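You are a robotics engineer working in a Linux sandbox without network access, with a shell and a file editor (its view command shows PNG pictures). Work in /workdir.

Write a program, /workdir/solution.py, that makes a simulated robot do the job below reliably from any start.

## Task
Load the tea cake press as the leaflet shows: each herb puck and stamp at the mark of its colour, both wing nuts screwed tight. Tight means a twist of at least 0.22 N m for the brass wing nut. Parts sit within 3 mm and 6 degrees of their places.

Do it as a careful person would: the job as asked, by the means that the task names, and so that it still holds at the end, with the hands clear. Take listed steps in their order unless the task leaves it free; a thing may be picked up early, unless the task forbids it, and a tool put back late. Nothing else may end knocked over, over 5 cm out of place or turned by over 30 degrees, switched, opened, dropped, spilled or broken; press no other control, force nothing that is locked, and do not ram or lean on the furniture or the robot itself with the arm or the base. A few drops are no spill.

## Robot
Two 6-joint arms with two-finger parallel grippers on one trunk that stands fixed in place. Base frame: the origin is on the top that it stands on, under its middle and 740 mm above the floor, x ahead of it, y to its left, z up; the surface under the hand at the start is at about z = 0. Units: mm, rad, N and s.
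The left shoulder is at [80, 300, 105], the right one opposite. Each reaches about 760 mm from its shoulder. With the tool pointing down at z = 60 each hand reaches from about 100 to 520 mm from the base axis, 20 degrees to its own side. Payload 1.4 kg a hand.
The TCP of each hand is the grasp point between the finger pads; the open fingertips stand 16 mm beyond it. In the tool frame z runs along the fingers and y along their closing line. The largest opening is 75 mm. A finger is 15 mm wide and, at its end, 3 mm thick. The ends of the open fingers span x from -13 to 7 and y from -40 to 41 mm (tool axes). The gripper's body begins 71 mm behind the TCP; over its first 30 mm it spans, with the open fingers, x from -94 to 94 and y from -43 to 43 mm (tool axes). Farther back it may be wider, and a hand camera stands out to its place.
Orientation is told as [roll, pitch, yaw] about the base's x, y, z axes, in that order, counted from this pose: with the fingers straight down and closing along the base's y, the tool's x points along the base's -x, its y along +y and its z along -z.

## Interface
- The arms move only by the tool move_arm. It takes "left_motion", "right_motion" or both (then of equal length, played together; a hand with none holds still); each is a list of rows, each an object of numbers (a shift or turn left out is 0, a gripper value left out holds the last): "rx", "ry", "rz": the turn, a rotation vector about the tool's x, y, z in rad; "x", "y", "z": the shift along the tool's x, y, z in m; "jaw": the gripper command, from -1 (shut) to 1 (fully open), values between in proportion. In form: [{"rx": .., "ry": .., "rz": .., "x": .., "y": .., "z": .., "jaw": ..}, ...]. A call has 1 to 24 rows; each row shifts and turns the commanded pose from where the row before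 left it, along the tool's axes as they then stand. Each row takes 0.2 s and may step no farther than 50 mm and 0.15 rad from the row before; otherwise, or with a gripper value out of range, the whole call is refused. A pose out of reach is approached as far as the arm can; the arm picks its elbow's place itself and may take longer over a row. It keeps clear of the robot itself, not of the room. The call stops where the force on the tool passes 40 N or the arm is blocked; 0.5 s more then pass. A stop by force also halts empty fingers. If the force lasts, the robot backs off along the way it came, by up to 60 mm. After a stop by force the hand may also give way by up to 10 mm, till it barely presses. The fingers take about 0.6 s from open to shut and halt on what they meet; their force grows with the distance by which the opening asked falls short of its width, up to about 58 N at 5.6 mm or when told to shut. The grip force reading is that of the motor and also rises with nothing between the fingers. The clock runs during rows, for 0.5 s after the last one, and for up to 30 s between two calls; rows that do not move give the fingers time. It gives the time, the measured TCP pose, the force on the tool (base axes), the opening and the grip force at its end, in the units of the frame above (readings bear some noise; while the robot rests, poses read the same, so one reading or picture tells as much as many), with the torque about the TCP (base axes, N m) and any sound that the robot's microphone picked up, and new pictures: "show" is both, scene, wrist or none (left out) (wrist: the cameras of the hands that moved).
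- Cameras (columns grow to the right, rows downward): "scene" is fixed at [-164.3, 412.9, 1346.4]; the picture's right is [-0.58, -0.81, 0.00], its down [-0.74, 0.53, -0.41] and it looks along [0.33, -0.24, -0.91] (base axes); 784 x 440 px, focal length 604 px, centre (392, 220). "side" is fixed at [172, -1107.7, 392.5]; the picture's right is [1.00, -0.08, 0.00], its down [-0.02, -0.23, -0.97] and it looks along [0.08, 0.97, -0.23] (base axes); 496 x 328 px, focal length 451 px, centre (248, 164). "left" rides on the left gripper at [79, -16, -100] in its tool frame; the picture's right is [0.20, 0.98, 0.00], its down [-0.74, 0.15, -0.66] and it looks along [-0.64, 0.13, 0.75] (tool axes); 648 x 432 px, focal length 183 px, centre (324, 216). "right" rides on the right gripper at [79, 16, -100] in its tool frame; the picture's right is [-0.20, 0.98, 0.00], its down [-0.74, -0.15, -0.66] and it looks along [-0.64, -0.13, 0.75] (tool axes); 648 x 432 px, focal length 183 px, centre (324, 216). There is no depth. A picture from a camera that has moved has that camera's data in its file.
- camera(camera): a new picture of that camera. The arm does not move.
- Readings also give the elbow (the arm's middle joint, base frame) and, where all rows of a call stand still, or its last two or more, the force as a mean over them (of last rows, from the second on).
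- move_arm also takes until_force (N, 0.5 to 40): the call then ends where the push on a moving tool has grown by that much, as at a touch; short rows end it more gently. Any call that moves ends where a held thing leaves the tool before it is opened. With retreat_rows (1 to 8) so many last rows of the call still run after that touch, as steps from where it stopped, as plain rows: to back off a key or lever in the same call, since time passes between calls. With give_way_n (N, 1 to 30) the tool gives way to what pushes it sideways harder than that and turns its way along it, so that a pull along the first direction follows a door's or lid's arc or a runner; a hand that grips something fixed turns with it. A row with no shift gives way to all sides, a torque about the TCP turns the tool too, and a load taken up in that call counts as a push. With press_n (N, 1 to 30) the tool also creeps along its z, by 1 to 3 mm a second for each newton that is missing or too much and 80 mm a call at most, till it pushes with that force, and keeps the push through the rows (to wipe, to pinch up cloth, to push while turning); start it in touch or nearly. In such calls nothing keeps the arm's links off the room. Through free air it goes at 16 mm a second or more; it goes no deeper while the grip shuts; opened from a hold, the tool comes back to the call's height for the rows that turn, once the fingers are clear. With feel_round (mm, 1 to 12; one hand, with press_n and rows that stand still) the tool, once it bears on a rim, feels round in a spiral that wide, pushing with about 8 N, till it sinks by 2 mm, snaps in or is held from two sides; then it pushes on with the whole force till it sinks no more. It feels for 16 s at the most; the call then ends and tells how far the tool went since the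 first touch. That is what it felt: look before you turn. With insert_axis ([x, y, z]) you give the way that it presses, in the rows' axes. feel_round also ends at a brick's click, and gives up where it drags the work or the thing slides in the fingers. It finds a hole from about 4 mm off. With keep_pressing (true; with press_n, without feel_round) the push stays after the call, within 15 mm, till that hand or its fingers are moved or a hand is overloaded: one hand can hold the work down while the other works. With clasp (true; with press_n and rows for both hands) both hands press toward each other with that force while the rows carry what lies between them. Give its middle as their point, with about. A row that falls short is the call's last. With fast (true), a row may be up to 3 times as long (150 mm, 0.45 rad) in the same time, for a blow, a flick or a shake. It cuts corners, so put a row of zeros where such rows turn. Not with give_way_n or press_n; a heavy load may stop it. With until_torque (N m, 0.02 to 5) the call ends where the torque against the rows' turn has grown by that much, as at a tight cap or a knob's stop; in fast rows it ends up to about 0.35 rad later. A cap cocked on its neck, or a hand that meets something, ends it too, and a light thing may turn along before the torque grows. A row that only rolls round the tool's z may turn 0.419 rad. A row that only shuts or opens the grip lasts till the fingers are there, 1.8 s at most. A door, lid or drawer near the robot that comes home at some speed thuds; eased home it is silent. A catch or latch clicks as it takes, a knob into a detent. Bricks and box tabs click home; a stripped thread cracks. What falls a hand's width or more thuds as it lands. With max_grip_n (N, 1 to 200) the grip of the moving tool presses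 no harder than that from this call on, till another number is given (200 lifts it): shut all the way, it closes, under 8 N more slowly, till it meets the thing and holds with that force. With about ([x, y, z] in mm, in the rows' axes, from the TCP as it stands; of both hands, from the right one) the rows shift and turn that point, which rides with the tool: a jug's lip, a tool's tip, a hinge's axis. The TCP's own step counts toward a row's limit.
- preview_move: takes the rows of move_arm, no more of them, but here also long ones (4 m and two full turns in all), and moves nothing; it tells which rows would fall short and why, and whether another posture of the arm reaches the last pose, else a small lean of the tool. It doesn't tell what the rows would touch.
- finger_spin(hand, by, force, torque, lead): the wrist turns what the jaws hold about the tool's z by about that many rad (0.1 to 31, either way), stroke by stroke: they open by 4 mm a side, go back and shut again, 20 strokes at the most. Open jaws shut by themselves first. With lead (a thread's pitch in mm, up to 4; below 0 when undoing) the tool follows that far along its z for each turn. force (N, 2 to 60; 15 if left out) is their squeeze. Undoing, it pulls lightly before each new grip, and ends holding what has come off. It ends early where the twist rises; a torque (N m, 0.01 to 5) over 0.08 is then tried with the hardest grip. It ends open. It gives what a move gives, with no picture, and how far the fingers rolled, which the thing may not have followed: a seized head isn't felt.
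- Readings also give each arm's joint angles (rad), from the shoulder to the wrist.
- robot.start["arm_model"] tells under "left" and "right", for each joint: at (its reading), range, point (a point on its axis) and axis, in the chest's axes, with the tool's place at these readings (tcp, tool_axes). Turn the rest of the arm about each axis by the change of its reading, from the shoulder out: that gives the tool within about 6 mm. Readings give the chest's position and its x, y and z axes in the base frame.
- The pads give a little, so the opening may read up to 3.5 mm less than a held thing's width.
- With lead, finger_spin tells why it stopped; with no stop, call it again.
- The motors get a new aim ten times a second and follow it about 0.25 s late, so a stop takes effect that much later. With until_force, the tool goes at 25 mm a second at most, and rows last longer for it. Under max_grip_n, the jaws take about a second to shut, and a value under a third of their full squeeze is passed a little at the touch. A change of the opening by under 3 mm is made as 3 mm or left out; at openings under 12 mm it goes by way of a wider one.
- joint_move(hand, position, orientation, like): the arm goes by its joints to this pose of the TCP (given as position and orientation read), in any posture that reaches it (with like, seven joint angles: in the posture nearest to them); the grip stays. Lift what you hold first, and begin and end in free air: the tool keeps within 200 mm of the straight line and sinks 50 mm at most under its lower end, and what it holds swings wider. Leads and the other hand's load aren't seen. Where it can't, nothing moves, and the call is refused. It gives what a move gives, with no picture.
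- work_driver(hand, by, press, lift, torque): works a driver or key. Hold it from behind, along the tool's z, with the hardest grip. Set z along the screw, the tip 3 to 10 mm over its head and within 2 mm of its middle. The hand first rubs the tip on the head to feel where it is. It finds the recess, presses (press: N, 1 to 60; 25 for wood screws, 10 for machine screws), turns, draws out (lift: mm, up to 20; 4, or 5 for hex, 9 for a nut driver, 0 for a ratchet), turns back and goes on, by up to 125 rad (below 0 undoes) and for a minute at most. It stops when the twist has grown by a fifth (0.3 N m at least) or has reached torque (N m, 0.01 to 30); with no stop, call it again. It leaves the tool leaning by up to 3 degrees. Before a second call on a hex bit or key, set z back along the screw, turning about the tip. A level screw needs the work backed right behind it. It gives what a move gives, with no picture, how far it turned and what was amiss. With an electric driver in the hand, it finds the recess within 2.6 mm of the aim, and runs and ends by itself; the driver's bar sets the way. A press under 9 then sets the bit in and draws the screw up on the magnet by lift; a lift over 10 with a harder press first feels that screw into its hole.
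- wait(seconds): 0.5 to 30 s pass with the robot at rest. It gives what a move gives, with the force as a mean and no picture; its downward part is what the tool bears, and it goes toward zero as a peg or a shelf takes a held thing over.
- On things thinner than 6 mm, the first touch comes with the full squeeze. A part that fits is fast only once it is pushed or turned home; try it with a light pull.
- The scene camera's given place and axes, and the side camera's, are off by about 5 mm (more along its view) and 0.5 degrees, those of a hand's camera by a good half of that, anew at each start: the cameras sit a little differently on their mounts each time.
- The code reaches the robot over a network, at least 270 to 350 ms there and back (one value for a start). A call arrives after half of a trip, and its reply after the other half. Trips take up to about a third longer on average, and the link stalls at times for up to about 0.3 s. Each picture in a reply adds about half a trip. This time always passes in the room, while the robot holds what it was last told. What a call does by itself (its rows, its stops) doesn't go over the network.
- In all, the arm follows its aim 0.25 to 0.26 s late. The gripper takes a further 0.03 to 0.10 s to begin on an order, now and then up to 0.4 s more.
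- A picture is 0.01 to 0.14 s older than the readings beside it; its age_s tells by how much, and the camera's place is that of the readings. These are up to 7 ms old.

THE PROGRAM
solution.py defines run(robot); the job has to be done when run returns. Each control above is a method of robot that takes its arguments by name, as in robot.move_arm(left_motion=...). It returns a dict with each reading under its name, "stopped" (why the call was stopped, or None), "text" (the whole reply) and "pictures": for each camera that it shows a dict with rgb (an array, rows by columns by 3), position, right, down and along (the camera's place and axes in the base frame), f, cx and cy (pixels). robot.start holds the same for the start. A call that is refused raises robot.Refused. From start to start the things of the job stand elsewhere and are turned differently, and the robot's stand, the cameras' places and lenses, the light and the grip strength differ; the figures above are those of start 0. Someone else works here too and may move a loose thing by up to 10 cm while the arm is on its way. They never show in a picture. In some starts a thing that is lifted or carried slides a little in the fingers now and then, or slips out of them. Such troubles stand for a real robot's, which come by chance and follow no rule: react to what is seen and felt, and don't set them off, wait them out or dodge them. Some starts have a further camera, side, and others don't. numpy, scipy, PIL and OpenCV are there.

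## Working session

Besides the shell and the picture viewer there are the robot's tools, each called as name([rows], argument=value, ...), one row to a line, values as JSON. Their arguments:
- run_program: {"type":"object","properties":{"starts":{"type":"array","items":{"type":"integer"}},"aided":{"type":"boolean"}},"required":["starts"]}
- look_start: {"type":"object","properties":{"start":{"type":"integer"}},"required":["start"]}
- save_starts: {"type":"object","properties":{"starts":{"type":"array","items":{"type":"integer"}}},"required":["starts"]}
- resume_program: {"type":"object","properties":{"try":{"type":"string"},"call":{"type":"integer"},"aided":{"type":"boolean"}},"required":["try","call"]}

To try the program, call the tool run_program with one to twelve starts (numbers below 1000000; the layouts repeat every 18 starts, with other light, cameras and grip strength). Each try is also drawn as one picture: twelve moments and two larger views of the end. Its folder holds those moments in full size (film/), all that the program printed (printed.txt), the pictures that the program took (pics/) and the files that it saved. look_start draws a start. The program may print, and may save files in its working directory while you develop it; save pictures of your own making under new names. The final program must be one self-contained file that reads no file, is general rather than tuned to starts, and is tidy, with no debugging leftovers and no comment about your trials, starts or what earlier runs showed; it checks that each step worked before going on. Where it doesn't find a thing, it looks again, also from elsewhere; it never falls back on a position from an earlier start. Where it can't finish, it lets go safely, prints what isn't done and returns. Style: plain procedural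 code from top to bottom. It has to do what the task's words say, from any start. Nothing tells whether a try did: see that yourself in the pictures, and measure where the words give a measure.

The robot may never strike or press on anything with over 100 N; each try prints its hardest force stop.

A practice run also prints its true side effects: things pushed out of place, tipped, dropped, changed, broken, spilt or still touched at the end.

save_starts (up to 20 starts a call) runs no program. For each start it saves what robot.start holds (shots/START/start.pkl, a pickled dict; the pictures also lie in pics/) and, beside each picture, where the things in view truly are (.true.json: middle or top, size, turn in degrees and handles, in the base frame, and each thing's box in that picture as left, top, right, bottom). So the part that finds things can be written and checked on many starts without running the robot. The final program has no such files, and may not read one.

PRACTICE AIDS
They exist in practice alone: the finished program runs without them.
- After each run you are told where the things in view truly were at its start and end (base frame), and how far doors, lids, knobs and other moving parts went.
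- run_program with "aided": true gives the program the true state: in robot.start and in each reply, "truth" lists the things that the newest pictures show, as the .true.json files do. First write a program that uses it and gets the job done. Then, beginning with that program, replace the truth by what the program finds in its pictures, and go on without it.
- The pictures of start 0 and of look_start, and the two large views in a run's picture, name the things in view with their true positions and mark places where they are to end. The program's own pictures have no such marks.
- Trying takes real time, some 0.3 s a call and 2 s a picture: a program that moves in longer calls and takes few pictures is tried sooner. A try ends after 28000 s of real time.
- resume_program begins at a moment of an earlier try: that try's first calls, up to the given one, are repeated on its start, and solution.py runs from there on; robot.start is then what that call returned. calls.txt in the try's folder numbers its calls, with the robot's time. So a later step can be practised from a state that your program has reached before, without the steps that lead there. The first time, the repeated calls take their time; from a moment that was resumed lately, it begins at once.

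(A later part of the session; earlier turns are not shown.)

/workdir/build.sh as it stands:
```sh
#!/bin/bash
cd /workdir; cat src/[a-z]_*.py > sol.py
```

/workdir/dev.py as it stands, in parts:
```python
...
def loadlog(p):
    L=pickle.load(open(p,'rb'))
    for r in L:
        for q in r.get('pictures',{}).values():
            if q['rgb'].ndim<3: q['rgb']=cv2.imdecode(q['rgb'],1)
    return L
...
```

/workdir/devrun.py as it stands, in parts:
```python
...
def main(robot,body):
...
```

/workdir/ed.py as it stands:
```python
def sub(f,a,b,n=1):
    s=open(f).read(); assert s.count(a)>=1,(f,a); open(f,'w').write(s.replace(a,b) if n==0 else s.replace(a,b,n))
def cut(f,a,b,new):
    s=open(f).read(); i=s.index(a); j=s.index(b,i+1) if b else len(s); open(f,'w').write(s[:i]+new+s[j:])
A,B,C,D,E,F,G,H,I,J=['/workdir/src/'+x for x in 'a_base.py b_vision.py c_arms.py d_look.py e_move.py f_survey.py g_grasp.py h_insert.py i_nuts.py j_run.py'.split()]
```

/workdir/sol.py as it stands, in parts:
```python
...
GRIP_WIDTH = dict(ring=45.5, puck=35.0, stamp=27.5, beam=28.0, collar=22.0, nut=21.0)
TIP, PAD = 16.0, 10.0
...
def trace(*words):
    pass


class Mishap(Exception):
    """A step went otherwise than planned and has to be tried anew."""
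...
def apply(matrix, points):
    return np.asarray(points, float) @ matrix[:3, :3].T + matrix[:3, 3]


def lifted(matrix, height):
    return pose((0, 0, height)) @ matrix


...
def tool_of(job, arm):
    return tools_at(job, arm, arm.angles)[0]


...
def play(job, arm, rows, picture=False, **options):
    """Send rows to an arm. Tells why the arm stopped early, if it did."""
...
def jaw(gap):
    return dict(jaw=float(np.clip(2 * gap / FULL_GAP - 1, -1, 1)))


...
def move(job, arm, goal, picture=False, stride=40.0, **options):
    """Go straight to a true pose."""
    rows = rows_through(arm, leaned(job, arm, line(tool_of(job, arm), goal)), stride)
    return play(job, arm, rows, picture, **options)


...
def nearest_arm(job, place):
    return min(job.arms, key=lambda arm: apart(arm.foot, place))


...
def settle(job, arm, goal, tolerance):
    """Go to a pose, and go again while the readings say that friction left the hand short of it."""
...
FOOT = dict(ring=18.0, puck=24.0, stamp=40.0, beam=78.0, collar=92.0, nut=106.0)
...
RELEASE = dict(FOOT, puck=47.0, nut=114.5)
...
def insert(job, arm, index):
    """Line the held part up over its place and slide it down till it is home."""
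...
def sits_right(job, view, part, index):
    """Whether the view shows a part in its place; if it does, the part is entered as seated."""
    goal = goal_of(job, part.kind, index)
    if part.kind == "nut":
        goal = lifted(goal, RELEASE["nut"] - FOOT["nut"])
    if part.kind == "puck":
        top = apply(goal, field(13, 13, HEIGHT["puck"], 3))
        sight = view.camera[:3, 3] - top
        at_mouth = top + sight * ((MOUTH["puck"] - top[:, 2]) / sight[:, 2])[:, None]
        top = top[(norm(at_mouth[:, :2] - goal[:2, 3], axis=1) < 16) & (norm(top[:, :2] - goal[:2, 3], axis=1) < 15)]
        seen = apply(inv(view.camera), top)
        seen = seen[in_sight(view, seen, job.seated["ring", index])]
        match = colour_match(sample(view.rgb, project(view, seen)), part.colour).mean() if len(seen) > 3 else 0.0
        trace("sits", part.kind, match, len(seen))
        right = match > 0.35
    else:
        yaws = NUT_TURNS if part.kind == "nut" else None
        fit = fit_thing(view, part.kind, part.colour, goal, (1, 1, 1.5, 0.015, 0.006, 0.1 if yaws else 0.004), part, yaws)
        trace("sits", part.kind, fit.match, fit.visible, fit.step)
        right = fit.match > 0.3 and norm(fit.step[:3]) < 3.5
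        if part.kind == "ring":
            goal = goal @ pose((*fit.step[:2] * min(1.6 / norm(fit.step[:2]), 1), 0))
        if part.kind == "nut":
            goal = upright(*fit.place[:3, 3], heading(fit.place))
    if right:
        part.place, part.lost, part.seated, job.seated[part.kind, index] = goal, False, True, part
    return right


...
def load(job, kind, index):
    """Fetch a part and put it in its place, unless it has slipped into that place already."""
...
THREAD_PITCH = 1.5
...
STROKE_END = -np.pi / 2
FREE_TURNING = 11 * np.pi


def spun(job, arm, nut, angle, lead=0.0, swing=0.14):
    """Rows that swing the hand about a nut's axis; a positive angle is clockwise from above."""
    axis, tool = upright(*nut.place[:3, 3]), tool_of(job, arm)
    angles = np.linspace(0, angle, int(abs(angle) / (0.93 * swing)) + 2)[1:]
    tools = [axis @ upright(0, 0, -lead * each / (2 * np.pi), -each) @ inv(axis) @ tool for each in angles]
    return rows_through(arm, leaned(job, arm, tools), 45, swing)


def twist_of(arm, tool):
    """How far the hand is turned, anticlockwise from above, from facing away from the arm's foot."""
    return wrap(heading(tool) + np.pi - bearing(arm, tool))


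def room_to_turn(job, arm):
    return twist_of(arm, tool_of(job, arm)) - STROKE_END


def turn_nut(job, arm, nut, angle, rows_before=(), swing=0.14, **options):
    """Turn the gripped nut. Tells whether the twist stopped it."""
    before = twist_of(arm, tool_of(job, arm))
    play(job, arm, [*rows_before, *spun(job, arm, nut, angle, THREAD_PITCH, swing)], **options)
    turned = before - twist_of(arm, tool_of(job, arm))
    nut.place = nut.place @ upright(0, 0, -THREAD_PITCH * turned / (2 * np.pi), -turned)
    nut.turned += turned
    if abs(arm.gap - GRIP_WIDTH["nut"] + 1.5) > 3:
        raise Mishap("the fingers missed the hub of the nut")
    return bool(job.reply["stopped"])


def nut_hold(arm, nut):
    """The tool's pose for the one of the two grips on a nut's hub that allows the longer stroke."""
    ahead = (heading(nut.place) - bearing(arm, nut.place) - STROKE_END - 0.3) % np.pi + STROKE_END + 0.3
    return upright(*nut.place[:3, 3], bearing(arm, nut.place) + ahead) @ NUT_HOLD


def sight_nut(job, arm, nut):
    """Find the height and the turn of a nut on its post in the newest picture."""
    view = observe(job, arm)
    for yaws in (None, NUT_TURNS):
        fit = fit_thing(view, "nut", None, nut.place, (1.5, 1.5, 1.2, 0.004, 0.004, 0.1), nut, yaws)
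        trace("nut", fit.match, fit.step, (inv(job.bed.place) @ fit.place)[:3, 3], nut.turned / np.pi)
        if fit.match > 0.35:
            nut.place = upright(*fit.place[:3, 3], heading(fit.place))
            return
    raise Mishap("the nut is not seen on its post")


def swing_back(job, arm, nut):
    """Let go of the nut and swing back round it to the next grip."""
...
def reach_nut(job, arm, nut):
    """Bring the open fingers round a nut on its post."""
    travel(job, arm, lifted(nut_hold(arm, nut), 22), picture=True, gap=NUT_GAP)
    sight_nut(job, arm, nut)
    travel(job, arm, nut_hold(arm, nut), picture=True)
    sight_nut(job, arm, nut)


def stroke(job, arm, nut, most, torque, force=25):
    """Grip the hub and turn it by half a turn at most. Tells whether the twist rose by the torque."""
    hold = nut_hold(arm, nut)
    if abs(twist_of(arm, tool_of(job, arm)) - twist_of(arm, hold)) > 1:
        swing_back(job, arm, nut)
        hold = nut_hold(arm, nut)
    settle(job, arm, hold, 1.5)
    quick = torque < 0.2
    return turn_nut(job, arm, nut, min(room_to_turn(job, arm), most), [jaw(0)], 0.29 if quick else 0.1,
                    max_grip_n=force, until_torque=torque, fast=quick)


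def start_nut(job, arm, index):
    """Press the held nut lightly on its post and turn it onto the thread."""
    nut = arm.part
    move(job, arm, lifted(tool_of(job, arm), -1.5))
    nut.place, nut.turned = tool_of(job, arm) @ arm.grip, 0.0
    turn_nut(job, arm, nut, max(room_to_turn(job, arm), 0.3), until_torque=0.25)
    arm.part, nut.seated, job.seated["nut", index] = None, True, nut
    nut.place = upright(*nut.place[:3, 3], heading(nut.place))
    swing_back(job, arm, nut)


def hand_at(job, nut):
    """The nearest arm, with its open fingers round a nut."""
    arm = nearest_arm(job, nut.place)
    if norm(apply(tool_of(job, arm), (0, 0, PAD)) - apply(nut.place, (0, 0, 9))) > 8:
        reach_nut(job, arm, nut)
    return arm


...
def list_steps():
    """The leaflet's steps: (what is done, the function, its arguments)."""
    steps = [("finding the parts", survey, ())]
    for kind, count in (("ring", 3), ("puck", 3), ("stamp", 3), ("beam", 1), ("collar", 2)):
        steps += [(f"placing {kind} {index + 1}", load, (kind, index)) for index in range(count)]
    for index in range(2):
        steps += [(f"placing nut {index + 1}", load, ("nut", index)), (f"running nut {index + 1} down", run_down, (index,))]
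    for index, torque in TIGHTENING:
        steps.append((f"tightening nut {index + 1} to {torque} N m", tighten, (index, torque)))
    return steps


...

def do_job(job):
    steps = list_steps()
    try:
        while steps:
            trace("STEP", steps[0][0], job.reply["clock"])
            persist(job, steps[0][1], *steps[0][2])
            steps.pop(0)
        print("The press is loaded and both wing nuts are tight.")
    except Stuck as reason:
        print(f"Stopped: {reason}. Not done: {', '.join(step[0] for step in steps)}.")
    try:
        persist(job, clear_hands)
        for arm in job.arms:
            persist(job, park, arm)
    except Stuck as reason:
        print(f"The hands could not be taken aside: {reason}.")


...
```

```bash
cd /workdir; grep -v "candidate\| part \| landmark " runs/015_start1/trace.txt | awk '$1>=276 && $1<=310' | cut -c1-170 | grep -v " M " | head -90; grep "TRUTH nut" runs/015_start1/trace.txt | awk '$1>310{printf "%s:%s/%s ", $1,$6,$10}'
```

```text
276 > move_arm left 1  [216.7 88.2 128.6] F [1.9 -1.6 0.6] Mz -0.04 gap 60.10 0.00 
276 TRUTH collar [101.8 -0.9 92.0] tilt 0 yaw 44.00
276 TRUTH nut [102.2 0.1 107.0] tilt 0 yaw -140.00
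277 > move_arm left 11 {'max_grip_n': 25, 'until_torque': 0.15, 'fast': True} [220.1 90.0 128.4] F [0.6 -1.5 1.0] Mz 0.10 gap 19.00 22.90 
277 TRUTH collar [101.8 -0.9 92.0] tilt 0 yaw 44.00
277 TRUTH nut [102.2 0.1 106.0] tilt 0 yaw 81.00
278 > move_arm left 1  [219.7 90.5 128.4] F [-1.2 1.0 -1.6] Mz -0.01 gap 60.50 0.10 
278 TRUTH collar [101.8 -0.9 92.0] tilt 0 yaw 44.00
278 TRUTH nut [102.2 0.1 106.0] tilt 0 yaw 81.00
279 > move_arm left 2 {'fast': True} [219.8 90.8 128.3] F [1.5 -1.5 0.0] Mz 0.01 gap 60.50 0.10 
279 TRUTH collar [101.8 -0.9 92.0] tilt 0 yaw 44.00
279 TRUTH nut [102.2 0.1 106.0] tilt 0 yaw 81.00
279 nut 0.51 [-0.2 0.4 0.2 | -0.1 -0.1 0.3] [101.8 -0.5 106.9] 11.00
279 STEP 1 0.25
280 > move_arm left 1  [219.9 91.5 128.7] F [0.8 -0.1 1.8] Mz 0.00 gap 60.50 0.10 
280 TRUTH collar [101.8 -0.9 92.0] tilt 0 yaw 44.00
280 TRUTH nut [102.2 0.1 106.0] tilt 0 yaw 81.00
281 > move_arm left 9 {'max_grip_n': 58, 'until_torque': 0.21, 'fast': False} [221.5 89.8 128.1] F [1.1 -0.4 -0.4] Mz 0.04 gap 18.60 58.00 
281 TRUTH collar [101.8 -0.9 92.0] tilt 0 yaw 44.00
281 TRUTH nut [102.2 0.1 106.0] tilt 0 yaw 41.00
282 > move_arm left 1  [222.0 89.6 128.4] F [-1.0 0.8 -1.6] Mz 0.04 gap 59.50 0.10 
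282 TRUTH collar [101.8 -0.9 92.0] tilt 0 yaw 44.00
282 TRUTH nut [102.2 0.1 106.0] tilt 0 yaw 41.00
283 > move_arm left 10 {'fast': True} [215.4 88.6 128.2] F [1.8 -2.7 1.1] Mz 0.02 gap 59.50 0.10 
283 TRUTH collar [101.8 -0.9 92.0] tilt 0 yaw 44.00
283 TRUTH nut [102.2 0.1 106.0] tilt 0 yaw 41.00
283 nut 0.51 [0.1 0.0 -0.1 | 0.0 0.0 0.7] [101.8 -0.5 106.7] 11.22
284 > move_arm left 1  [217.0 88.8 128.0] F [-2.2 0.9 -1.2] Mz 0.01 gap 59.50 0.00 
284 TRUTH collar [101.8 -0.9 92.0] tilt 0 yaw 44.00
284 TRUTH nut [102.2 0.1 106.0] tilt 0 yaw 41.00
285 > move_arm left 24 {'max_grip_n': 58, 'until_torque': 0.21, 'fast': False} [219.7 91.1 127.6] F [-2.0 1.3 0.4] Mz 0.06 gap 18.60 58.50 
285 TRUTH collar [101.8 -0.9 92.0] tilt 0 yaw 44.00
285 TRUTH nut [102.2 0.1 106.0] tilt 0 yaw -80.00
286 > move_arm left 11 {'max_grip_n': 58, 'until_torque': 0.21, 'fast': False} [221.4 89.6 127.3] F [-0.8 -2.0 0.2] Mz 0.01 gap 18.60 58.10 
286 TRUTH collar [102.2 0.1 91.0] tilt 0 yaw 45.00
286 TRUTH nut [102.2 0.1 105.0] tilt 0 yaw -138.00
287 > move_arm left 1  [220.9 89.9 127.3] F [-0.7 0.7 -0.6] Mz 0.01 gap 60.40 0.10 
287 TRUTH collar [102.2 0.1 91.0] tilt 0 yaw 45.00
287 TRUTH nut [102.2 0.1 105.0] tilt 0 yaw -138.00
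288 > move_arm left 10 {'fast': True} [218.5 88.2 127.5] F [-0.3 0.0 -0.6] Mz 0.01 gap 60.40 0.10 
288 TRUTH collar [102.2 0.1 91.0] tilt 0 yaw 45.00
288 TRUTH nut [102.2 0.1 105.0] tilt 0 yaw -138.00
288 nut 0.53 [-0.2 0.4 0.4 | -0.0 0.1 0.9] [102.2 -0.8 106.3] 12.22
289 > move_arm left 1  [216.9 88.8 126.6] F [0.5 -2.5 -0.4] Mz -0.02 gap 60.40 0.00 
289 TRUTH collar [102.2 0.1 91.0] tilt 0 yaw 45.00
289 TRUTH nut [102.2 0.1 105.0] tilt 0 yaw -138.00
290 > move_arm left 24 {'max_grip_n': 58, 'until_torque': 0.21, 'fast': False} [217.0 89.9 127.1] F [0.1 0.3 0.0] Mz -0.05 gap 18.60 58.10 stopped in row 13 (left hand): 
290 TRUTH collar [102.2 0.1 91.0] tilt 0 yaw 44.00
290 TRUTH nut [102.2 0.1 105.0] tilt 0 yaw 169.00
291 > move_arm left 1  [217.1 90.1 127.1] F [-0.8 0.1 0.2] Mz 0.19 gap 18.60 58.10 
291 TRUTH collar [102.2 0.1 91.0] tilt 0 yaw 44.00
291 TRUTH nut [102.2 0.1 105.0] tilt 0 yaw 169.00
292 > move_arm left 1  [216.9 89.8 127.1] F [-1.6 -0.1 0.5] Mz 0.42 gap 18.60 58.00 
292 TRUTH collar [102.2 0.1 91.0] tilt 0 yaw 44.00
292 TRUTH nut [102.2 0.1 105.0] tilt 0 yaw 169.00
293 > move_arm left 1  [215.8 90.2 126.9] F [-0.5 1.0 -0.4] Mz 0.04 gap 60.00 0.10 
293 TRUTH collar [102.2 0.1 91.0] tilt 0 yaw 44.00
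293 TRUTH nut [102.2 0.1 105.0] tilt 0 yaw 169.00
294 > move_arm left 2 {'fast': True} [216.7 89.9 126.5] F [0.2 -0.4 -0.1] Mz -0.02 gap 60.00 0.10 
294 TRUTH collar [102.2 0.1 91.0] tilt 0 yaw 44.00
294 TRUTH nut [102.2 0.1 105.0] tilt 0 yaw 169.00
294 nut 0.60 [0.4 -0.1 -0.5 | -0.1 0.0 2.4] [101.9 -0.5 105.6] 12.53
294 turned 4.81
294 STEP 0 0.42
295 > move_arm left 10  [412.4 165.7 150.7] F [3.1 -0.7 2.2] Mz 0.03 gap 60.00 0.10 
295 TRUTH nut [-101.8 0.9 107.0] tilt 0 yaw 139.00
295 nut 0.60 [-0.8 -0.9 -0.1 | -0.0 0.0 2.2] [-101.9 -0.9 108.2] 11.00
296 > move_arm left 4  [412.0 162.8 128.5] F [-0.2 0.0 -0.8] Mz -0.01 gap 60.00 0.10 
296 TRUTH collar [-101.8 0.9 93.0] tilt 0 yaw 158.00
296 TRUTH nut [-101.8 0.9 107.0] tilt 0 yaw 139.00
296 nut 0.55 [0.6 0.5 -0.9 | 0.0 0.0 0.1] [-102.6 -0.6 107.4] 11.00
297 > move_arm left 1  [412.6 162.2 128.6] F [-2.3 0.9 -0.8] Mz 0.01 gap 60.00 0.10 
297 TRUTH collar [-101.8 0.9 93.0] tilt 0 yaw 158.00
297 TRUTH nut [-101.8 0.9 107.0] tilt 0 yaw 139.00
298 > move_arm left 15 {'max_grip_n': 58, 'until_torque': 0.21, 'fast': False} [415.2 161.2 128.0] F [0.7 -0.5 1.3] Mz 0.04 gap 18.60 58.00 stopped in row 15 (left hand):
298 TRUTH collar [-101.5 1.8 93.0] tilt 0 yaw 157.00
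298 TRUTH nut [-101.8 0.9 107.0] tilt 0 yaw 72.00
299 > move_arm left 1  [415.1 161.5 127.7] F [-4.7 2.5 0.1] Mz 0.25 gap 18.60 58.10 
299 TRUTH collar [-101.5 1.8 93.0] tilt 0 yaw 157.00
299 TRUTH nut [-101.8 0.9 107.0] tilt 0 yaw 71.00
300 > move_arm left 1  [415.0 160.9 127.8] F [-2.5 1.6 1.0] Mz 0.22 gap 18.60 57.70 
300 TRUTH collar [-101.5 1.8 93.0] tilt 0 yaw 157.00
300 TRUTH nut [-101.8 0.9 107.0] tilt 0 yaw 68.00
301 > move_arm left 1  [415.1 160.9 127.7] F [-4.6 1.8 0.3] Mz 0.16 gap 18.60 58.20 
301 TRUTH collar [-101.5 1.8 93.0] tilt 0 yaw 157.00
301 TRUTH nut [-101.8 0.9 107.0] tilt 0 yaw 66.00
302 > move_arm left 1  [415.0 161.0 127.7] F [-3.7 1.0 -0.9] Mz 0.21 gap 18.60 58.00 
302 TRUTH collar [-101.5 1.8 93.0] tilt 0 yaw 157.00
302 TRUTH nut [-101.8 0.9 107.0] tilt 0 yaw 63.00
303 > move_arm left 1  [415.2 161.2 127.7] F [-3.1 0.9 -0.4] Mz 0.19 gap 18.60 58.20 
311:107.0]/49.00 312:107.0]/46.00 313:107.0]/43.00 314:107.0]/40.00 315:107.0]/37.00 316:107.0]/35.00 317:107.0]/32.00 318:107.0]/29.00 319:107.0]/27.00 320:107.0]/24.00 321:107.0]/21.00 322:107.0]/19.00 323:107.0]/16.00 324:107.0]/13.00 325:107.0]/11.00 326:107.0]/8.00 327:107.0]/5.00 328:107.0]/2.00 329:107.0]/-1.00 330:107.0]/-4.00 331:107.0]/-6.00 332:107.0]/-9.00 333:107.0]/-12.00 334:107.0]/-15.00 335:107.0]/-18.00 336:107.0]/-20.00 337:107.0]/-23.00 338:107.0]/-23.00 339:107.0]/-23.00 340:105.0]/169.00 341:105.0]/169.00 342:105.0]/169.00 343:105.0]/169.00 344:105.0]/169.00 345:105.0]/169.00 346:105.0]/169.00 347:105.0]/169.00 348:107.0]/-23.00 349:107.0]/-23.00 350:107.0]/-23.00 351:107.0]/-25.00 352:107.0]/-25.00 353:107.0]/-26.00 354:107.0]/-28.00 355:107.0]/-31.00 356:107.0]/-34.00 357:106.0]/-37.00 358:106.0]/-39.00 359:106.0]/-41.00 360:106.0]/-44.00 361:106.0]/-44.00 362:106.0]/-44.00 363:105.0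]/169.00 364:105.0]/169.00 365:105.0]/169.00 366:105.0]/169.00 367:105.0]/169.00 368:105.0]/169.00 369:105.0]/169.00 370:105.0]/169.00 371:105.0]/169.00 372:106.0]/-44.00 373:106.0]/-44.00 374:106.0]/-44.00 375:106.0]/-46.00 376:106.0]/-46.00 377:106.0]/-47.00 378:106.0]/-49.00 379:106.0]/-52.00 380:106.0]/-54.00 381:106.0]/-57.00 382:106.0]/-60.00 383:106.0]/-62.00 384:106.0]/-65.00 385:106.0]/-68.00 386:106.0]/-70.00 387:106.0]/-73.00 388:106.0]/-76.00 389:106.0]/-79.00 390:106.0]/-81.00 391:106.0]/-84.00 392:106.0]/-86.00 393:106.0]/-89.00 394:106.0]/-92.00 395:106.0]/-95.00 396:106.0]/-97.00 397:106.0]/-100.00 398:106.0]/-103.00 399:106.0]/-105.00 400:106.0]/-108.00 401:106.0]/-110.00 402:106.0]/-113.00 403:106.0]/-115.00 404:106.0]/-118.00 405:106.0]/-118.00 406:106.0]/-118.00 407:106.0]/-118.00 408:106.0]/-120.00 409:106.0]/-120.00 410:106.0]/-120.00 411:106.0]/-122.00 412:106.0]/-124.00 413:106.0]/-127.00 414:106.0]/-130.00 415:106.0]/-132.00 416:106.0]/-135.00 417:106.0]/-138.00 418:106.0]/-140.00 419:106.0]/-143.00 420:106.0]/-146.00 421:106.0]/-149.00 422:106.0]/-152.00 423:106.0]/-154.00 424:106.0]/-158.00 425:106.0]/-159.00 426:106.0]/-159.00 427:106.0]/-159.00 428:106.0]/-159.00 429:106.0]/-159.00 430:106.0]/-159.00 431:106.0]/-159.00 432:106.0]/-159.00 433:106.0]/-159.00 434:106.0]/-159.00 435:106.0]/-159.00 436:106.0]/-159.00 
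```

```bash
cd /workdir; for r in 010 011; do echo $r; grep "TRUTH nut" runs/${r}_start1/trace.txt | awk '{printf "%s:%s/%s ", $1,$6,$10}' | tail -c 700; echo; grep "Mz" runs/${r}_start1/trace.txt | tail -22 | sed 's/.*Mz/Mz/' | cut -c1-40 | tr '\n' ';'; echo; done;  grep -v "candidate\| part \| landmark \|TRUTH" runs/015_start1/trace.txt | awk '$1>=422' | cut -c1-170 | grep -v " M "; python - <<'EOF'
from dev import *
L=loadlog('runs/015_start1/log.pkl')
for r in L:
    if r['call'][0] in (290,298,436,434): 
        print(r['call'][0], r['stopped']); print([ (t['name'],t['centre'],t['foot_top_z'],t['tilt'],t['yaw']) for t in r['truth'] if t['name'].split()[-1] in('nut','collar','beam','stamp','bed')]); 
print([t for t in L[-2]['truth'] if 'nut' in t['name']][0])
EOF
```

```text
010

Mz 0.07 gap 19.10 17.60 ;Mz 0.01 gap 19.10 17.10 ;Mz -0.01 gap 60.60 0.10 ;Mz -0.03 gap 60.60 0.10 ;Mz 0.00 gap 60.60 0.10 ;Mz -0.01 gap 60.60 0.20 ;Mz -0.01 gap 19.10 16.80 ;Mz 0.05 gap 19.10 16.70 ;Mz 0.05 gap 19.10 16.60 ;Mz 0.03 gap 60.80 0.10 ;Mz -0.04 gap 60.80 0.10 ;Mz 0.01 gap 60.80 0.00 ;Mz 0.01 gap 60.80 0.00 ;Mz -0.02 gap 60.80 0.00 ;Mz 0.00 gap 19.10 16.30 ;Mz 0.08 gap 19.10 16.50 ;Mz 0.02 gap 19.10 17.00 ;Mz 0.03 gap 60.70 0.10 ;Mz -0.04 gap 60.70 0.00 ;Mz -0.03 gap 60.70 0.10 ;Mz -0.04 gap 60.70 0.10 ;Mz -0.04 gap 19.10 17.10 ;
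011

Mz 0.17 gap 18.80 39.20 ;Mz 0.12 gap 18.80 39.40 ;Mz 0.14 gap 18.80 38.90 ;Mz 0.17 gap 18.80 38.50 ;Mz 0.20 gap 18.80 39.30 ;Mz 0.11 gap 18.80 39.00 ;Mz 0.18 gap 18.80 38.10 ;Mz 0.11 gap 18.80 39.10 ;Mz 0.23 gap 18.80 39.10 ;Mz 0.16 gap 18.80 38.50 ;Mz 0.21 gap 18.80 39.20 ;Mz 0.15 gap 18.80 38.80 ;Mz 0.26 gap 18.80 39.00 ;Mz 0.11 gap 18.80 38.50 ;Mz 0.19 gap 18.80 39.00 ;Mz 0.17 gap 18.80 39.00 ;Mz 0.23 gap 18.80 39.20 ;Mz 0.16 gap 18.80 39.50 ;Mz 0.25 gap 18.80 39.00 ;Mz 0.13 gap 18.80 39.20 ;Mz 0.23 gap 18.80 39.10 ;Mz 0.16 gap 18.80 39.20 ;
422 > move_arm left 1  [413.6 161.0 125.2] F [3.3 -3.5 0.9] Mz 0.50 gap 18.70 57.50 
423 > move_arm left 1  [413.7 160.9 125.2] F [3.1 -2.6 2.7] Mz 0.58 gap 18.70 57.90 
424 > move_arm left 1  [413.8 161.2 125.0] F [-1.6 0.1 -0.8] Mz 0.44 gap 18.70 58.00 
425 > move_arm left 1  [413.8 160.8 125.2] F [0.0 -1.7 -0.5] Mz 0.76 gap 18.70 57.80 
426 > move_arm left 1  [413.9 160.8 124.9] F [-3.1 -1.0 -0.1] Mz 0.88 gap 18.90 57.90 
427 > move_arm left 1  [413.9 160.3 125.0] F [3.7 -1.5 4.2] Mz 0.84 gap 19.20 58.00 
428 > move_arm left 1  [413.5 160.2 125.1] F [3.4 -1.7 3.4] Mz 0.77 gap 19.40 58.20 
429 > move_arm left 1  [413.3 160.4 125.4] F [-1.4 -0.5 0.5] Mz 0.72 gap 19.60 58.40 
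430 > move_arm left 1  [413.2 160.7 125.0] F [-3.6 0.6 0.1] Mz 0.62 gap 19.80 57.70 
431 > move_arm left 1  [412.6 160.7 125.0] F [-4.5 -0.4 0.3] Mz 0.58 gap 19.80 58.00 
432 > move_arm left 1  [412.5 160.8 125.2] F [-1.7 0.6 -0.1] Mz 0.53 gap 19.80 58.50 
433 > move_arm left 1  [412.2 160.6 125.2] F [1.7 -1.8 3.0] Mz 0.89 gap 19.90 57.70 
434 > move_arm left 1  [412.0 160.4 125.1] F [-3.3 3.4 -0.2] Mz 1.20 gap 20.00 57.70 
435 > move_arm left 1  [411.3 163.8 124.0] F [-3.4 0.2 -2.8] Mz 0.06 gap 60.00 0.00 
436 > move_arm left 2 {'fast': True} [410.8 162.9 125.0] F [-1.1 -0.4 0.7] Mz -0.01 gap 60.00 0.10 
436 nut 0.29 [0.3 -1.0 -0.4 | -0.0 0.0 0.6] [-102.9 -0.5 105.3] 12.88
436 nut 0.51 [0.7 -0.3 -0.6 | -0.0 0.0 -2.7] [-103.3 -0.4 105.1] 12.88
436 turned 2.59
290 stopped in row 13 (left hand): the torque grew by the amount asked; the commanded pose is now the measured one
[('press bed', [317.0, 131.0, 59.0], [0.0, 119.0], 0, -160.0), ('red stamp', [368.0, 150.0, 59.0], [40.0, 78.0], 0, 63.0), ('yellow stamp', [317.0, 132.0, 59.0], [40.0, 78.0], 0, 25.0), ('green stamp', [266.0, 112.0, 59.0], [40.0, 78.0], 0, 114.0), ('press beam', [318.0, 130.0, 85.0], [77.0, 93.0], 1, -160.0), ('black collar', [221.0, 96.0, 98.0], [91.0, 105.0], 0, 44.0), ('brass wing nut', [221.0, 96.0, 117.0], [105.0, 129.0], 0, 169.0)]
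298 stopped in row 15 (left hand): the torque grew by the amount asked; the commanded pose is now the measured one
[('press bed', [317.0, 131.0, 59.0], [0.0, 119.0], 0, -160.0), ('red stamp', [368.0, 150.0, 59.0], [40.0, 78.0], 0, 63.0), ('yellow stamp', [317.0, 132.0, 59.0], [40.0, 78.0], 0, 25.0), ('green stamp', [266.0, 112.0, 59.0], [40.0, 78.0], 0, 114.0), ('press beam', [318.0, 130.0, 85.0], [77.0, 93.0], 0, -161.0), ('black collar', [413.0, 164.0, 100.0], [93.0, 107.0], 0, 157.0), ('black collar', [221.0, 97.0, 98.0], [91.0, 105.0], 0, 44.0), ('brass wing nut', [413.0, 165.0, 119.0], [107.0, 131.0], 0, 72.0), ('brass wing nut', [221.0, 96.0, 117.0], [105.0, 129.0], 0, 169.0)]
434 None
[('press bed', [317.0, 131.0, 59.0], [0.0, 119.0], 0, -161.0), ('red stamp', [368.0, 150.0, 59.0], [40.0, 78.0], 0, 63.0), ('yellow stamp', [318.0, 132.0, 59.0], [40.0, 78.0], 0, 24.0), ('green stamp', [266.0, 112.0, 59.0], [40.0, 78.0], 0, 115.0), ('press beam', [318.0, 130.0, 85.0], [77.0, 92.0], 0, -161.0), ('black collar', [413.0, 164.0, 99.0], [92.0, 106.0], 0, 157.0), ('black collar', [221.0, 97.0, 98.0], [91.0, 106.0], 0, 44.0), ('brass wing nut', [413.0, 165.0, 118.0], [106.0, 130.0], 0, -159.0), ('brass wing nut', [221.0, 96.0, 117.0], [105.0, 130.0], 0, 169.0)]
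436 None
[('press bed', [317.0, 131.0, 59.0], [0.0, 119.0], 0, -161.0), ('red stamp', [368.0, 150.0, 59.0], [40.0, 78.0], 0, 63.0), ('yellow stamp', [318.0, 132.0, 59.0], [40.0, 78.0], 0, 24.0), ('green stamp', [266.0, 112.0, 59.0], [40.0, 78.0], 0, 115.0), ('press beam', [318.0, 130.0, 85.0], [77.0, 92.0], 0, -161.0), ('black collar', [413.0, 164.0, 99.0], [92.0, 106.0], 0, 157.0), ('black collar', [221.0, 97.0, 98.0], [91.0, 106.0], 0, 44.0), ('brass wing nut', [413.0, 165.0, 118.0], [106.0, 130.0], 0, -159.0), ('brass wing nut', [221.0, 96.0, 117.0], [105.0, 130.0], 0, 169.0)]
{'name': 'brass wing nut', 'centre': [413.0, 165.0, 118.0], 'size': [48.0, 19.0, 24.0], 'yaw': -159.0, 'tilt': 0, 'foot_top_z': [106.0, 130.0]}
```

```bash
cd /workdir; python - <<'EOF'
from dev import *
L=loadlog('runs/011_start1/log.pkl')
for r in L[-34:-1]:
    T={t['name'].split()[-1]+('' if 'collar' not in t['name'] else str(t['centre'][0]>300)):t for t in r.get('truth',[])}
    print(r['call'][0], r['left_moment'][2], [(k,t['foot_top_z'],t['tilt'],t['yaw']) for k,t in T.items() if k[:3] in('nut','col','bea') and t['foot_top_z'][0]>50])
EOF
tail -5 runs/011_start1/printed.txt
```

```text
273 -0.05 [('beam', [73.0, 108.0], 5, -160.0), ('collarTrue', [105.0, 121.0], 5, 162.0), ('collarFalse', [89.0, 104.0], 1, 43.0)]
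274 0.15 [('beam', [73.0, 108.0], 5, -160.0), ('collarTrue', [105.0, 121.0], 5, 162.0), ('collarFalse', [89.0, 104.0], 1, 44.0)]
275 0.08 [('beam', [73.0, 108.0], 5, -160.0), ('collarTrue', [105.0, 122.0], 5, 162.0), ('collarFalse', [89.0, 104.0], 1, 44.0)]
276 0.12 [('beam', [73.0, 108.0], 5, -160.0), ('collarTrue', [105.0, 122.0], 5, 162.0), ('collarFalse', [89.0, 104.0], 1, 44.0)]
277 0.09 [('beam', [73.0, 108.0], 5, -160.0), ('collarTrue', [105.0, 122.0], 5, 162.0), ('collarFalse', [89.0, 104.0], 1, 44.0)]
278 0.18 [('beam', [73.0, 108.0], 5, -160.0), ('collarTrue', [105.0, 122.0], 5, 162.0), ('collarFalse', [89.0, 104.0], 1, 44.0)]
279 0.09 [('beam', [73.0, 108.0], 5, -160.0), ('collarTrue', [105.0, 122.0], 5, 162.0), ('collarFalse', [89.0, 104.0], 1, 44.0)]
280 0.2 [('beam', [73.0, 108.0], 5, -160.0), ('collarTrue', [105.0, 122.0], 5, 162.0), ('collarFalse', [89.0, 104.0], 1, 44.0)]
281 0.07 [('beam', [73.0, 108.0], 5, -160.0), ('collarTrue', [105.0, 122.0], 5, 162.0), ('collarFalse', [89.0, 104.0], 1, 44.0)]
282 0.2 [('beam', [73.0, 108.0], 5, -160.0), ('collarTrue', [105.0, 122.0], 5, 162.0), ('collarFalse', [89.0, 104.0], 1, 44.0)]
283 0.09 [('beam', [73.0, 108.0], 5, -160.0), ('collarTrue', [105.0, 122.0], 5, 162.0), ('collarFalse', [89.0, 104.0], 1, 44.0)]
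284 0.17 [('beam', [73.0, 108.0], 5, -160.0), ('collarTrue', [105.0, 122.0], 5, 162.0), ('collarFalse', [89.0, 104.0], 1, 44.0)]
285 0.12 [('beam', [73.0, 108.0], 5, -160.0), ('collarTrue', [105.0, 122.0], 5, 162.0), ('collarFalse', [89.0, 104.0], 1, 44.0)]
286 0.14 [('beam', [73.0, 108.0], 5, -160.0), ('collarTrue', [105.0, 122.0], 5, 162.0), ('collarFalse', [89.0, 104.0], 1, 44.0)]
287 0.17 [('beam', [73.0, 108.0], 5, -160.0), ('collarTrue', [105.0, 122.0], 5, 162.0), ('collarFalse', [89.0, 104.0], 1, 44.0)]
288 0.2 [('beam', [73.0, 108.0], 5, -160.0), ('collarTrue', [106.0, 122.0], 5, 162.0), ('collarFalse', [89.0, 103.0], 1, 44.0)]
289 0.11 [('beam', [73.0, 108.0], 5, -160.0), ('collarTrue', [106.0, 122.0], 5, 162.0), ('collarFalse', [89.0, 103.0], 1, 44.0)]
290 0.18 [('beam', [73.0, 108.0], 5, -160.0), ('collarTrue', [106.0, 122.0], 5, 162.0), ('collarFalse', [89.0, 103.0], 1, 44.0)]
291 0.11 [('beam', [73.0, 108.0], 5, -160.0), ('collarTrue', [106.0, 122.0], 5, 162.0), ('collarFalse', [89.0, 103.0], 1, 44.0)]
292 0.23 [('beam', [73.0, 108.0], 5, -160.0), ('collarTrue', [106.0, 122.0], 5, 162.0), ('collarFalse', [89.0, 103.0], 1, 44.0)]
293 0.16 [('beam', [73.0, 109.0], 5, -160.0), ('collarTrue', [106.0, 122.0], 5, 162.0), ('collarFalse', [89.0, 103.0], 1, 44.0)]
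294 0.21 [('beam', [73.0, 109.0], 5, -160.0), ('collarTrue', [106.0, 123.0], 5, 162.0), ('collarFalse', [89.0, 103.0], 1, 44.0)]
295 0.15 [('beam', [73.0, 109.0], 5, -160.0), ('collarTrue', [106.0, 123.0], 5, 162.0), ('collarFalse', [89.0, 103.0], 1, 44.0)]
296 0.26 [('beam', [73.0, 109.0], 5, -160.0), ('collarTrue', [106.0, 123.0], 5, 162.0), ('collarFalse', [89.0, 103.0], 1, 44.0)]
297 0.11 [('beam', [73.0, 109.0], 5, -160.0), ('collarTrue', [106.0, 123.0], 5, 162.0), ('collarFalse', [89.0, 103.0], 1, 44.0)]
298 0.19 [('beam', [73.0, 109.0], 5, -160.0), ('collarTrue', [106.0, 123.0], 5, 162.0), ('collarFalse', [89.0, 103.0], 1, 44.0)]
299 0.17 [('beam', [73.0, 109.0], 5, -160.0), ('collarTrue', [106.0, 123.0], 5, 162.0), ('collarFalse', [89.0, 103.0], 1, 44.0)]
300 0.23 [('beam', [73.0, 109.0], 5, -160.0), ('collarTrue', [106.0, 123.0], 5, 162.0), ('collarFalse', [89.0, 103.0], 1, 44.0)]
301 0.16 [('beam', [73.0, 109.0], 5, -160.0), ('collarTrue', [106.0, 123.0], 5, 162.0), ('collarFalse', [89.0, 103.0], 1, 44.0)]
302 0.25 [('beam', [73.0, 109.0], 5, -160.0), ('collarTrue', [106.0, 123.0], 5, 162.0), ('collarFalse', [89.0, 103.0], 1, 44.0)]
303 0.13 [('beam', [73.0, 109.0], 5, -160.0), ('collarTrue', [106.0, 123.0], 5, 162.0), ('collarFalse', [89.0, 103.0], 1, 43.0)]
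304 0.23 [('beam', [73.0, 109.0], 5, -160.0), ('collarTrue', [106.0, 123.0], 5, 162.0), ('collarFalse', [89.0, 103.0], 1, 43.0)]
305 0.16 [('beam', [73.0, 109.0], 5, -160.0), ('collarTrue', [106.0, 123.0], 5, 162.0), ('collarFalse', [89.0, 103.0], 1, 43.0)]
left joints allow a turn about the tool's z of: [3.142, -1.047]
chest position: [0.0, 0.1, 105.0]
chest axes: [[1.0, 0.0, 0.0], [0.0, 1.0, 0.0], [0.0, 0.0, 1.0]]
stopped in row 6 (left hand): the torque grew by the amount asked; the commanded pose is now the measured one
calls 305 pics 23 real 212 s clock 722.5
```

```bash
cd /workdir; python - <<'EOF'
from dev import *
for run in ('010_start1','011_start1'):
    L=loadlog(f'runs/{run}/log.pkl'); last=None
    for r in L[:-1]:
        N=[t for t in r.get('truth',[]) if 'nut' in t['name'] and t['centre'][2]>100]
        B=[t for t in r.get('truth',[]) if 'beam' in t['name']]
        if N and N[0]['yaw']!=last:
            last=N[0]['yaw']; print('%d:z%d/y%d/M%.2f/b%s'%(r['call'][0],N[0]['foot_top_z'][0],last,r['left_moment'][2],B[0]['tilt'] if B else ''),end=' ')
    print()
EOF
```

```text
166:z115/y130/M0.02/b0 167:z114/y84/M0.09/b0 168:z114/y37/M0.08/b0 174:z114/y-52/M0.11/b0 175:z113/y-141/M0.06/b0 181:z113/y129/M0.04/b0 182:z113/y39/M0.02/b0 188:z112/y-51/M0.06/b0 189:z112/y-142/M0.01/b0 195:z112/y129/M0.05/b0 196:z111/y39/M0.03/b0 202:z111/y-51/M0.02/b0 203:z110/y-141/M0.06/b0 209:z110/y129/M0.07/b0 210:z110/y39/M0.01/b0 216:z109/y-51/M0.05/b0 217:z109/y-141/M0.05/b0 224:z109/y129/M0.08/b0 225:z108/y39/M0.02/b0 
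230:z108/y39/M0.01/b0 232:z107/y-141/M0.03/b0 241:z107/y38/M0.01/b0 247:z106/y-142/M0.07/b0 253:z105/y39/M0.06/b1 260:z104/y-141/M0.09/b3 266:z104/y39/M0.11/b5 272:z103/y3/M-0.06/b5 274:z103/y0/M0.15/b5 276:z103/y-3/M0.12/b5 278:z103/y-7/M0.18/b5 280:z103/y-11/M0.20/b5 282:z103/y-15/M0.20/b5 284:z103/y-19/M0.17/b5 286:z103/y-23/M0.14/b5 288:z103/y-27/M0.20/b5 290:z103/y-30/M0.18/b5 292:z103/y-34/M0.23/b5 294:z103/y-38/M0.21/b5 296:z103/y-42/M0.26/b5 298:z103/y-46/M0.19/b5 300:z103/y-50/M0.23/b5 302:z103/y-54/M0.25/b5 304:z103/y-58/M0.23/b5 
```

```bash
cd /workdir; cat > solution.py <<'EOF'
import sys
sys.path.insert(0,'/workdir')
import devrun,sol,dev
from sol import *
def probe(job,i,limit,n,step):
    nut=job.seated['nut',i]; arm=hand_at(job,nut); sol.trace('STEP',i,limit)
    stroke(job,arm,nut,0.05,0.5,58)
    for j in range(n):
        if room_to_turn(job,arm)<-0.2:
            swing_back(job,arm,nut); stroke(job,arm,nut,0.05,0.5,58)
        turn_nut(job,arm,nut,step)
        m=job.reply['left_moment'][2]; sol.trace('M',m,nut.turned/np.pi,[t['yaw'] for t in job.reply['truth'] if 'nut' in t['name'] and norm(np.array(t['centre'][:2])-nut.place[:2,3])<30][0])
        if m>limit or 'crack' in job.reply['text']: break
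    swing_back(job,arm,nut)
def body(job):
    nut=job.seated['nut',0]; arm=hand_at(job,nut)
    while nut.turned<12.4*np.pi:
        stroke(job,arm,nut,12.45*np.pi-nut.turned,0.15); swing_back(job,arm,nut)
    probe(job,0,0.7,25,0.08)
    probe(job,1,0.7,25,0.08)
    probe(job,0,0.7,15,0.08)
    probe(job,1,1.8,16,0.08)
def run(robot): devrun.main(robot,body)
EOF
echo "015_start1 279" > resume.txt
```

```text
(no output)
```

resume_program(try="015_start1", call=279, aided=true)

```text
start 1: the program ran to its end; ended at 890 s after 125 calls; force stops 0; side effects: none; picture: runs/016_start1/film.png
truly, at the start (base frame, mm): press bed middle [317.0, 130.0, 59.0], turned -160.0 degrees; mould ring middle [298.0, 506.0, 25.0], turned -114.0 degrees; hawthorn puck middle [304.0, 339.0, 16.0], turned 67.0 degrees; red stamp middle [366.0, -141.0, 27.0], turned 35.0 degrees; mould ring middle [265.0, 430.0, 25.0], turned -114.0 degrees; chrysanthemum puck middle [363.0, 477.0, 16.0], turned -114.0 degrees; yellow stamp middle [398.0, -237.0, 27.0], turned -37.0 degrees; mould ring middle [231.0, 354.0, 25.0], turned -114.0 degrees; mint puck middle [330.0, 402.0, 16.0], turned -114.0 degrees; green stamp middle [366.0, -80.0, 27.0], turned -145.0 degrees; press beam middle [386.0, 376.0, 15.0], turned -114.0 degrees; black collar middle [220.0, -98.0, 15.0], turned 153.0 degrees; black collar middle [313.0, -162.0, 15.0], turned 63.0 degrees; brass wing nut middle [276.0, -81.0, 20.0], turned 73.0 degrees; brass wing nut middle [327.0, -228.0, 20.0], turned 169.0 degrees; mould board middle [320.0, 406.0, 6.0], turned -114.0 degrees
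truly, at the end (base frame, mm): press bed middle [317.0, 131.0, 59.0], turned -160.0 degrees; mould ring middle [317.0, 131.0, 35.0], turned 82.0 degrees; red stamp middle [368.0, 150.0, 59.0], turned 63.0 degrees; mould ring middle [368.0, 149.0, 35.0], turned 100.0 degrees; yellow stamp middle [317.0, 132.0, 59.0], turned 25.0 degrees; mould ring middle [266.0, 112.0, 35.0], turned -119.0 degrees; green stamp middle [265.0, 113.0, 59.0], turned 114.0 degrees; press beam middle [318.0, 131.0, 85.0], turned -160.0 degrees; black collar middle [221.0, 97.0, 99.0], turned 44.0 degrees; brass wing nut middle [413.0, 165.0, 118.0], turned 74.0 degrees; brass wing nut middle [221.0, 96.0, 118.0], turned -107.0 degrees; stamp board middle [316.0, -165.0, 6.0], turned -78.0 degrees; mould board middle [320.0, 406.0, 6.0], turned -114.0 degrees; press leaflet middle [582.0, -9.0, 133.0], turned -95.0 degrees
calls 404 pics 18 real 351 s clock 889.8
```

```bash
cd /workdir; grep " M \|STEP\|turned\|MISHAP" runs/016_start1/trace.txt | awk '{ if ($2=="M") printf "%s@%s/%s ", $3,$4,$5; else print "\n"$0}'; grep -i "crack\|sound\|heard" runs/016_start1/trace.txt | head
```

```text
293 STEP 0 0.70
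0.07@12.49/-130.00 0.05@12.51/-134.00 0.05@12.54/-139.00 0.09@12.56/-143.00 0.08@12.59/-148.00 0.02@12.61/-152.00 0.06@12.64/-157.00 0.10@12.66/-162.00 0.06@12.69/-166.00 0.05@12.71/-170.00 0.09@12.74/-175.00 0.08@12.77/-180.00 0.10@12.79/176.00 0.04@12.82/171.00 0.05@12.84/167.00 0.05@12.87/162.00 0.06@12.89/157.00 0.05@12.92/153.00 0.03@12.94/148.00 0.10@12.97/143.00 0.10@13.00/139.00 0.01@13.02/134.00 0.07@13.05/130.00 0.03@13.07/125.00 0.06@13.10/120.00 
324 STEP 1 0.70
0.04@11.04/74.00 0.03@11.06/69.00 0.07@11.09/65.00 0.06@11.12/60.00 0.09@11.14/55.00 0.07@11.17/51.00 0.04@11.19/46.00 0.06@11.22/42.00 0.07@11.24/37.00 0.01@11.27/33.00 0.07@11.29/28.00 0.09@11.33/21.00 0.05@11.36/17.00 0.02@11.38/12.00 0.08@11.41/8.00 0.09@11.43/3.00 0.08@11.46/-2.00 0.09@11.48/-6.00 0.05@11.51/-11.00 0.06@11.53/-15.00 0.08@11.56/-20.00 0.07@11.59/-24.00 0.00@11.61/-29.00 0.08@11.63/-33.00 0.07@11.66/-38.00 
359 STEP 0 0.70
0.11@13.13/114.00 0.12@13.16/109.00 0.09@13.18/105.00 0.14@13.21/101.00 0.24@13.23/97.00 0.20@13.26/93.00 0.28@13.28/90.00 0.46@13.30/86.00 0.52@13.32/83.00 0.68@13.35/80.00 0.69@13.37/77.00 0.67@13.40/75.00 0.63@13.42/75.00 0.61@13.45/75.00 0.68@13.47/74.00 
384 STEP 1 1.80
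0.27@11.70/-43.00 0.18@11.72/-47.00 0.25@11.74/-51.00 0.25@11.77/-55.00 0.29@11.79/-60.00 0.29@11.82/-64.00 0.31@11.84/-69.00 0.32@11.87/-73.00 0.32@11.89/-77.00 0.37@11.92/-81.00 0.47@11.94/-86.00 0.36@11.97/-90.00 0.40@11.99/-94.00 0.51@12.02/-98.00 0.48@12.04/-103.00 0.47@12.07/-107.00 
```

```bash
cd /workdir; cat > e2.py <<'EOF'
from ed import *
sub(H,'''        goal = lifted(goal, RELEASE["nut"] - FOOT["nut"])''','''        goal[2, 3] = part.place[2, 3] if FOOT["collar"] < part.place[2, 3] < RELEASE["nut"] else RELEASE["nut"]''')
sub(I,'''            return
    raise Mishap("the nut is not seen on its post")''','''            return
    job.seated = {place: part for place, part in job.seated.items() if part is not nut}
    nut.seated, nut.lost = False, True
    raise Mishap("the nut is not seen on its post")''')
cut(I,'def stroke','def start_nut','''def grip_nut(job, arm, nut, force):
    """Shut the fingers on a nut's hub."""
    if abs(twist_of(arm, tool_of(job, arm)) - twist_of(arm, nut_hold(arm, nut))) > 1:
        swing_back(job, arm, nut)
    settle(job, arm, nut_hold(arm, nut), 1.5)
    play(job, arm, [jaw(0)], max_grip_n=force)
    if abs(arm.gap - GRIP_WIDTH["nut"] + 1.5) > 3:
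        raise Mishap("the fingers missed the hub of the nut")


''')
sub(I,'''    if abs(arm.gap - GRIP_WIDTH["nut"] + 1.5) > 3:
        raise Mishap("the fingers missed the hub of the nut")
    return bool(job.reply["stopped"])''','''    return bool(job.reply["stopped"])''')
sub(I,'def turn_nut(job, arm, nut, angle, rows_before=(), swing=0.14, **options):','def turn_nut(job, arm, nut, angle, swing=0.14, **options):')
sub(I,'[*rows_before, *spun(job, arm, nut, angle, THREAD_PITCH, swing)]','spun(job, arm, nut, angle, THREAD_PITCH, swing)')
sub(I,'FREE_TURNING = 11 * np.pi\n','CAUGHT, SNUG = 113.0, 106.8\nTIGHT = 0.45\n')
cut(I,'def hand_at',None,'''def hand_at_nut(job, index):
    """Gives the nearest arm, with its open fingers round the nut on this post, and the nut."""
    if ("nut", index) not in job.seated:
        load(job, "nut", index)
    nut = job.seated["nut", index]
    arm = nearest_arm(job, nut.place)
    if norm(apply(tool_of(job, arm), (0, 0, PAD)) - apply(nut.place, (0, 0, 9))) > 8:
        reach_nut(job, arm, nut)
    return arm, nut


def run_down(job, index):
    """Screw a nut down till it is just short of its collar: any farther, it would lever the beam up."""
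    arm, nut = hand_at_nut(job, index)
    height = nut.place[2, 3]
    for _ in range(24):
        if height < SNUG + 0.2:
            return
        grip_nut(job, arm, nut, 25)
        if height > CAUGHT:
            move(job, arm, lifted(tool_of(job, arm), -1.5))
        angle, before = min(room_to_turn(job, arm), 2 * np.pi * (height - SNUG) / THREAD_PITCH), nut.turned
        stiff = turn_nut(job, arm, nut, angle, 0.29, until_torque=0.15, fast=True)
        swing_back(job, arm, nut)
        height = 0.6 * (height - THREAD_PITCH * (nut.turned - before) / (2 * np.pi)) + 0.4 * nut.place[2, 3]
        if stiff and height < SNUG + 2:
            return
    raise Mishap("the nut does not go down its thread")


def tighten(job, index, torque):
    """Turn a nut till the wrist reads this twist. The reading includes the joint's friction."""
    arm, nut = hand_at_nut(job, index)
    for _ in range(10):
        grip_nut(job, arm, nut, 58)
        twist = 0.0
        if turn_nut(job, arm, nut, room_to_turn(job, arm), 0.1, until_torque=0.21):
            while twist < torque and room_to_turn(job, arm) > -0.25:
                turn_nut(job, arm, nut, 0.06)
                twist = job.reply[arm.hand + "_moment"][2]
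                trace("M", twist, nut.turned / np.pi)
        swing_back(job, arm, nut)
        if twist >= torque and nut.place[2, 3] < FOOT["nut"] + 3:
            return
    raise Mishap("the nut does not get tight")
''')
cut(J,'    for index in range(2):','def do_job','''    steps += [(f"screwing on nut {index + 1}", run_down, (index,)) for index in range(2)]
    steps += [(f"tightening nut {index + 1} to {torque} N m", tighten, (index, torque))
              for index, torque in ((1, 0.25), (0, TIGHT), (1, TIGHT), (0, TIGHT))]
    return steps


''')
EOF
python e2.py && ./build.sh && python -c "import sol" && cat > solution.py <<'EOF'
import sys
sys.path.insert(0,'/workdir')
import devrun,sol
def run(robot): devrun.main(robot,sol.do_job)
EOF
```

```text
(no output)
```

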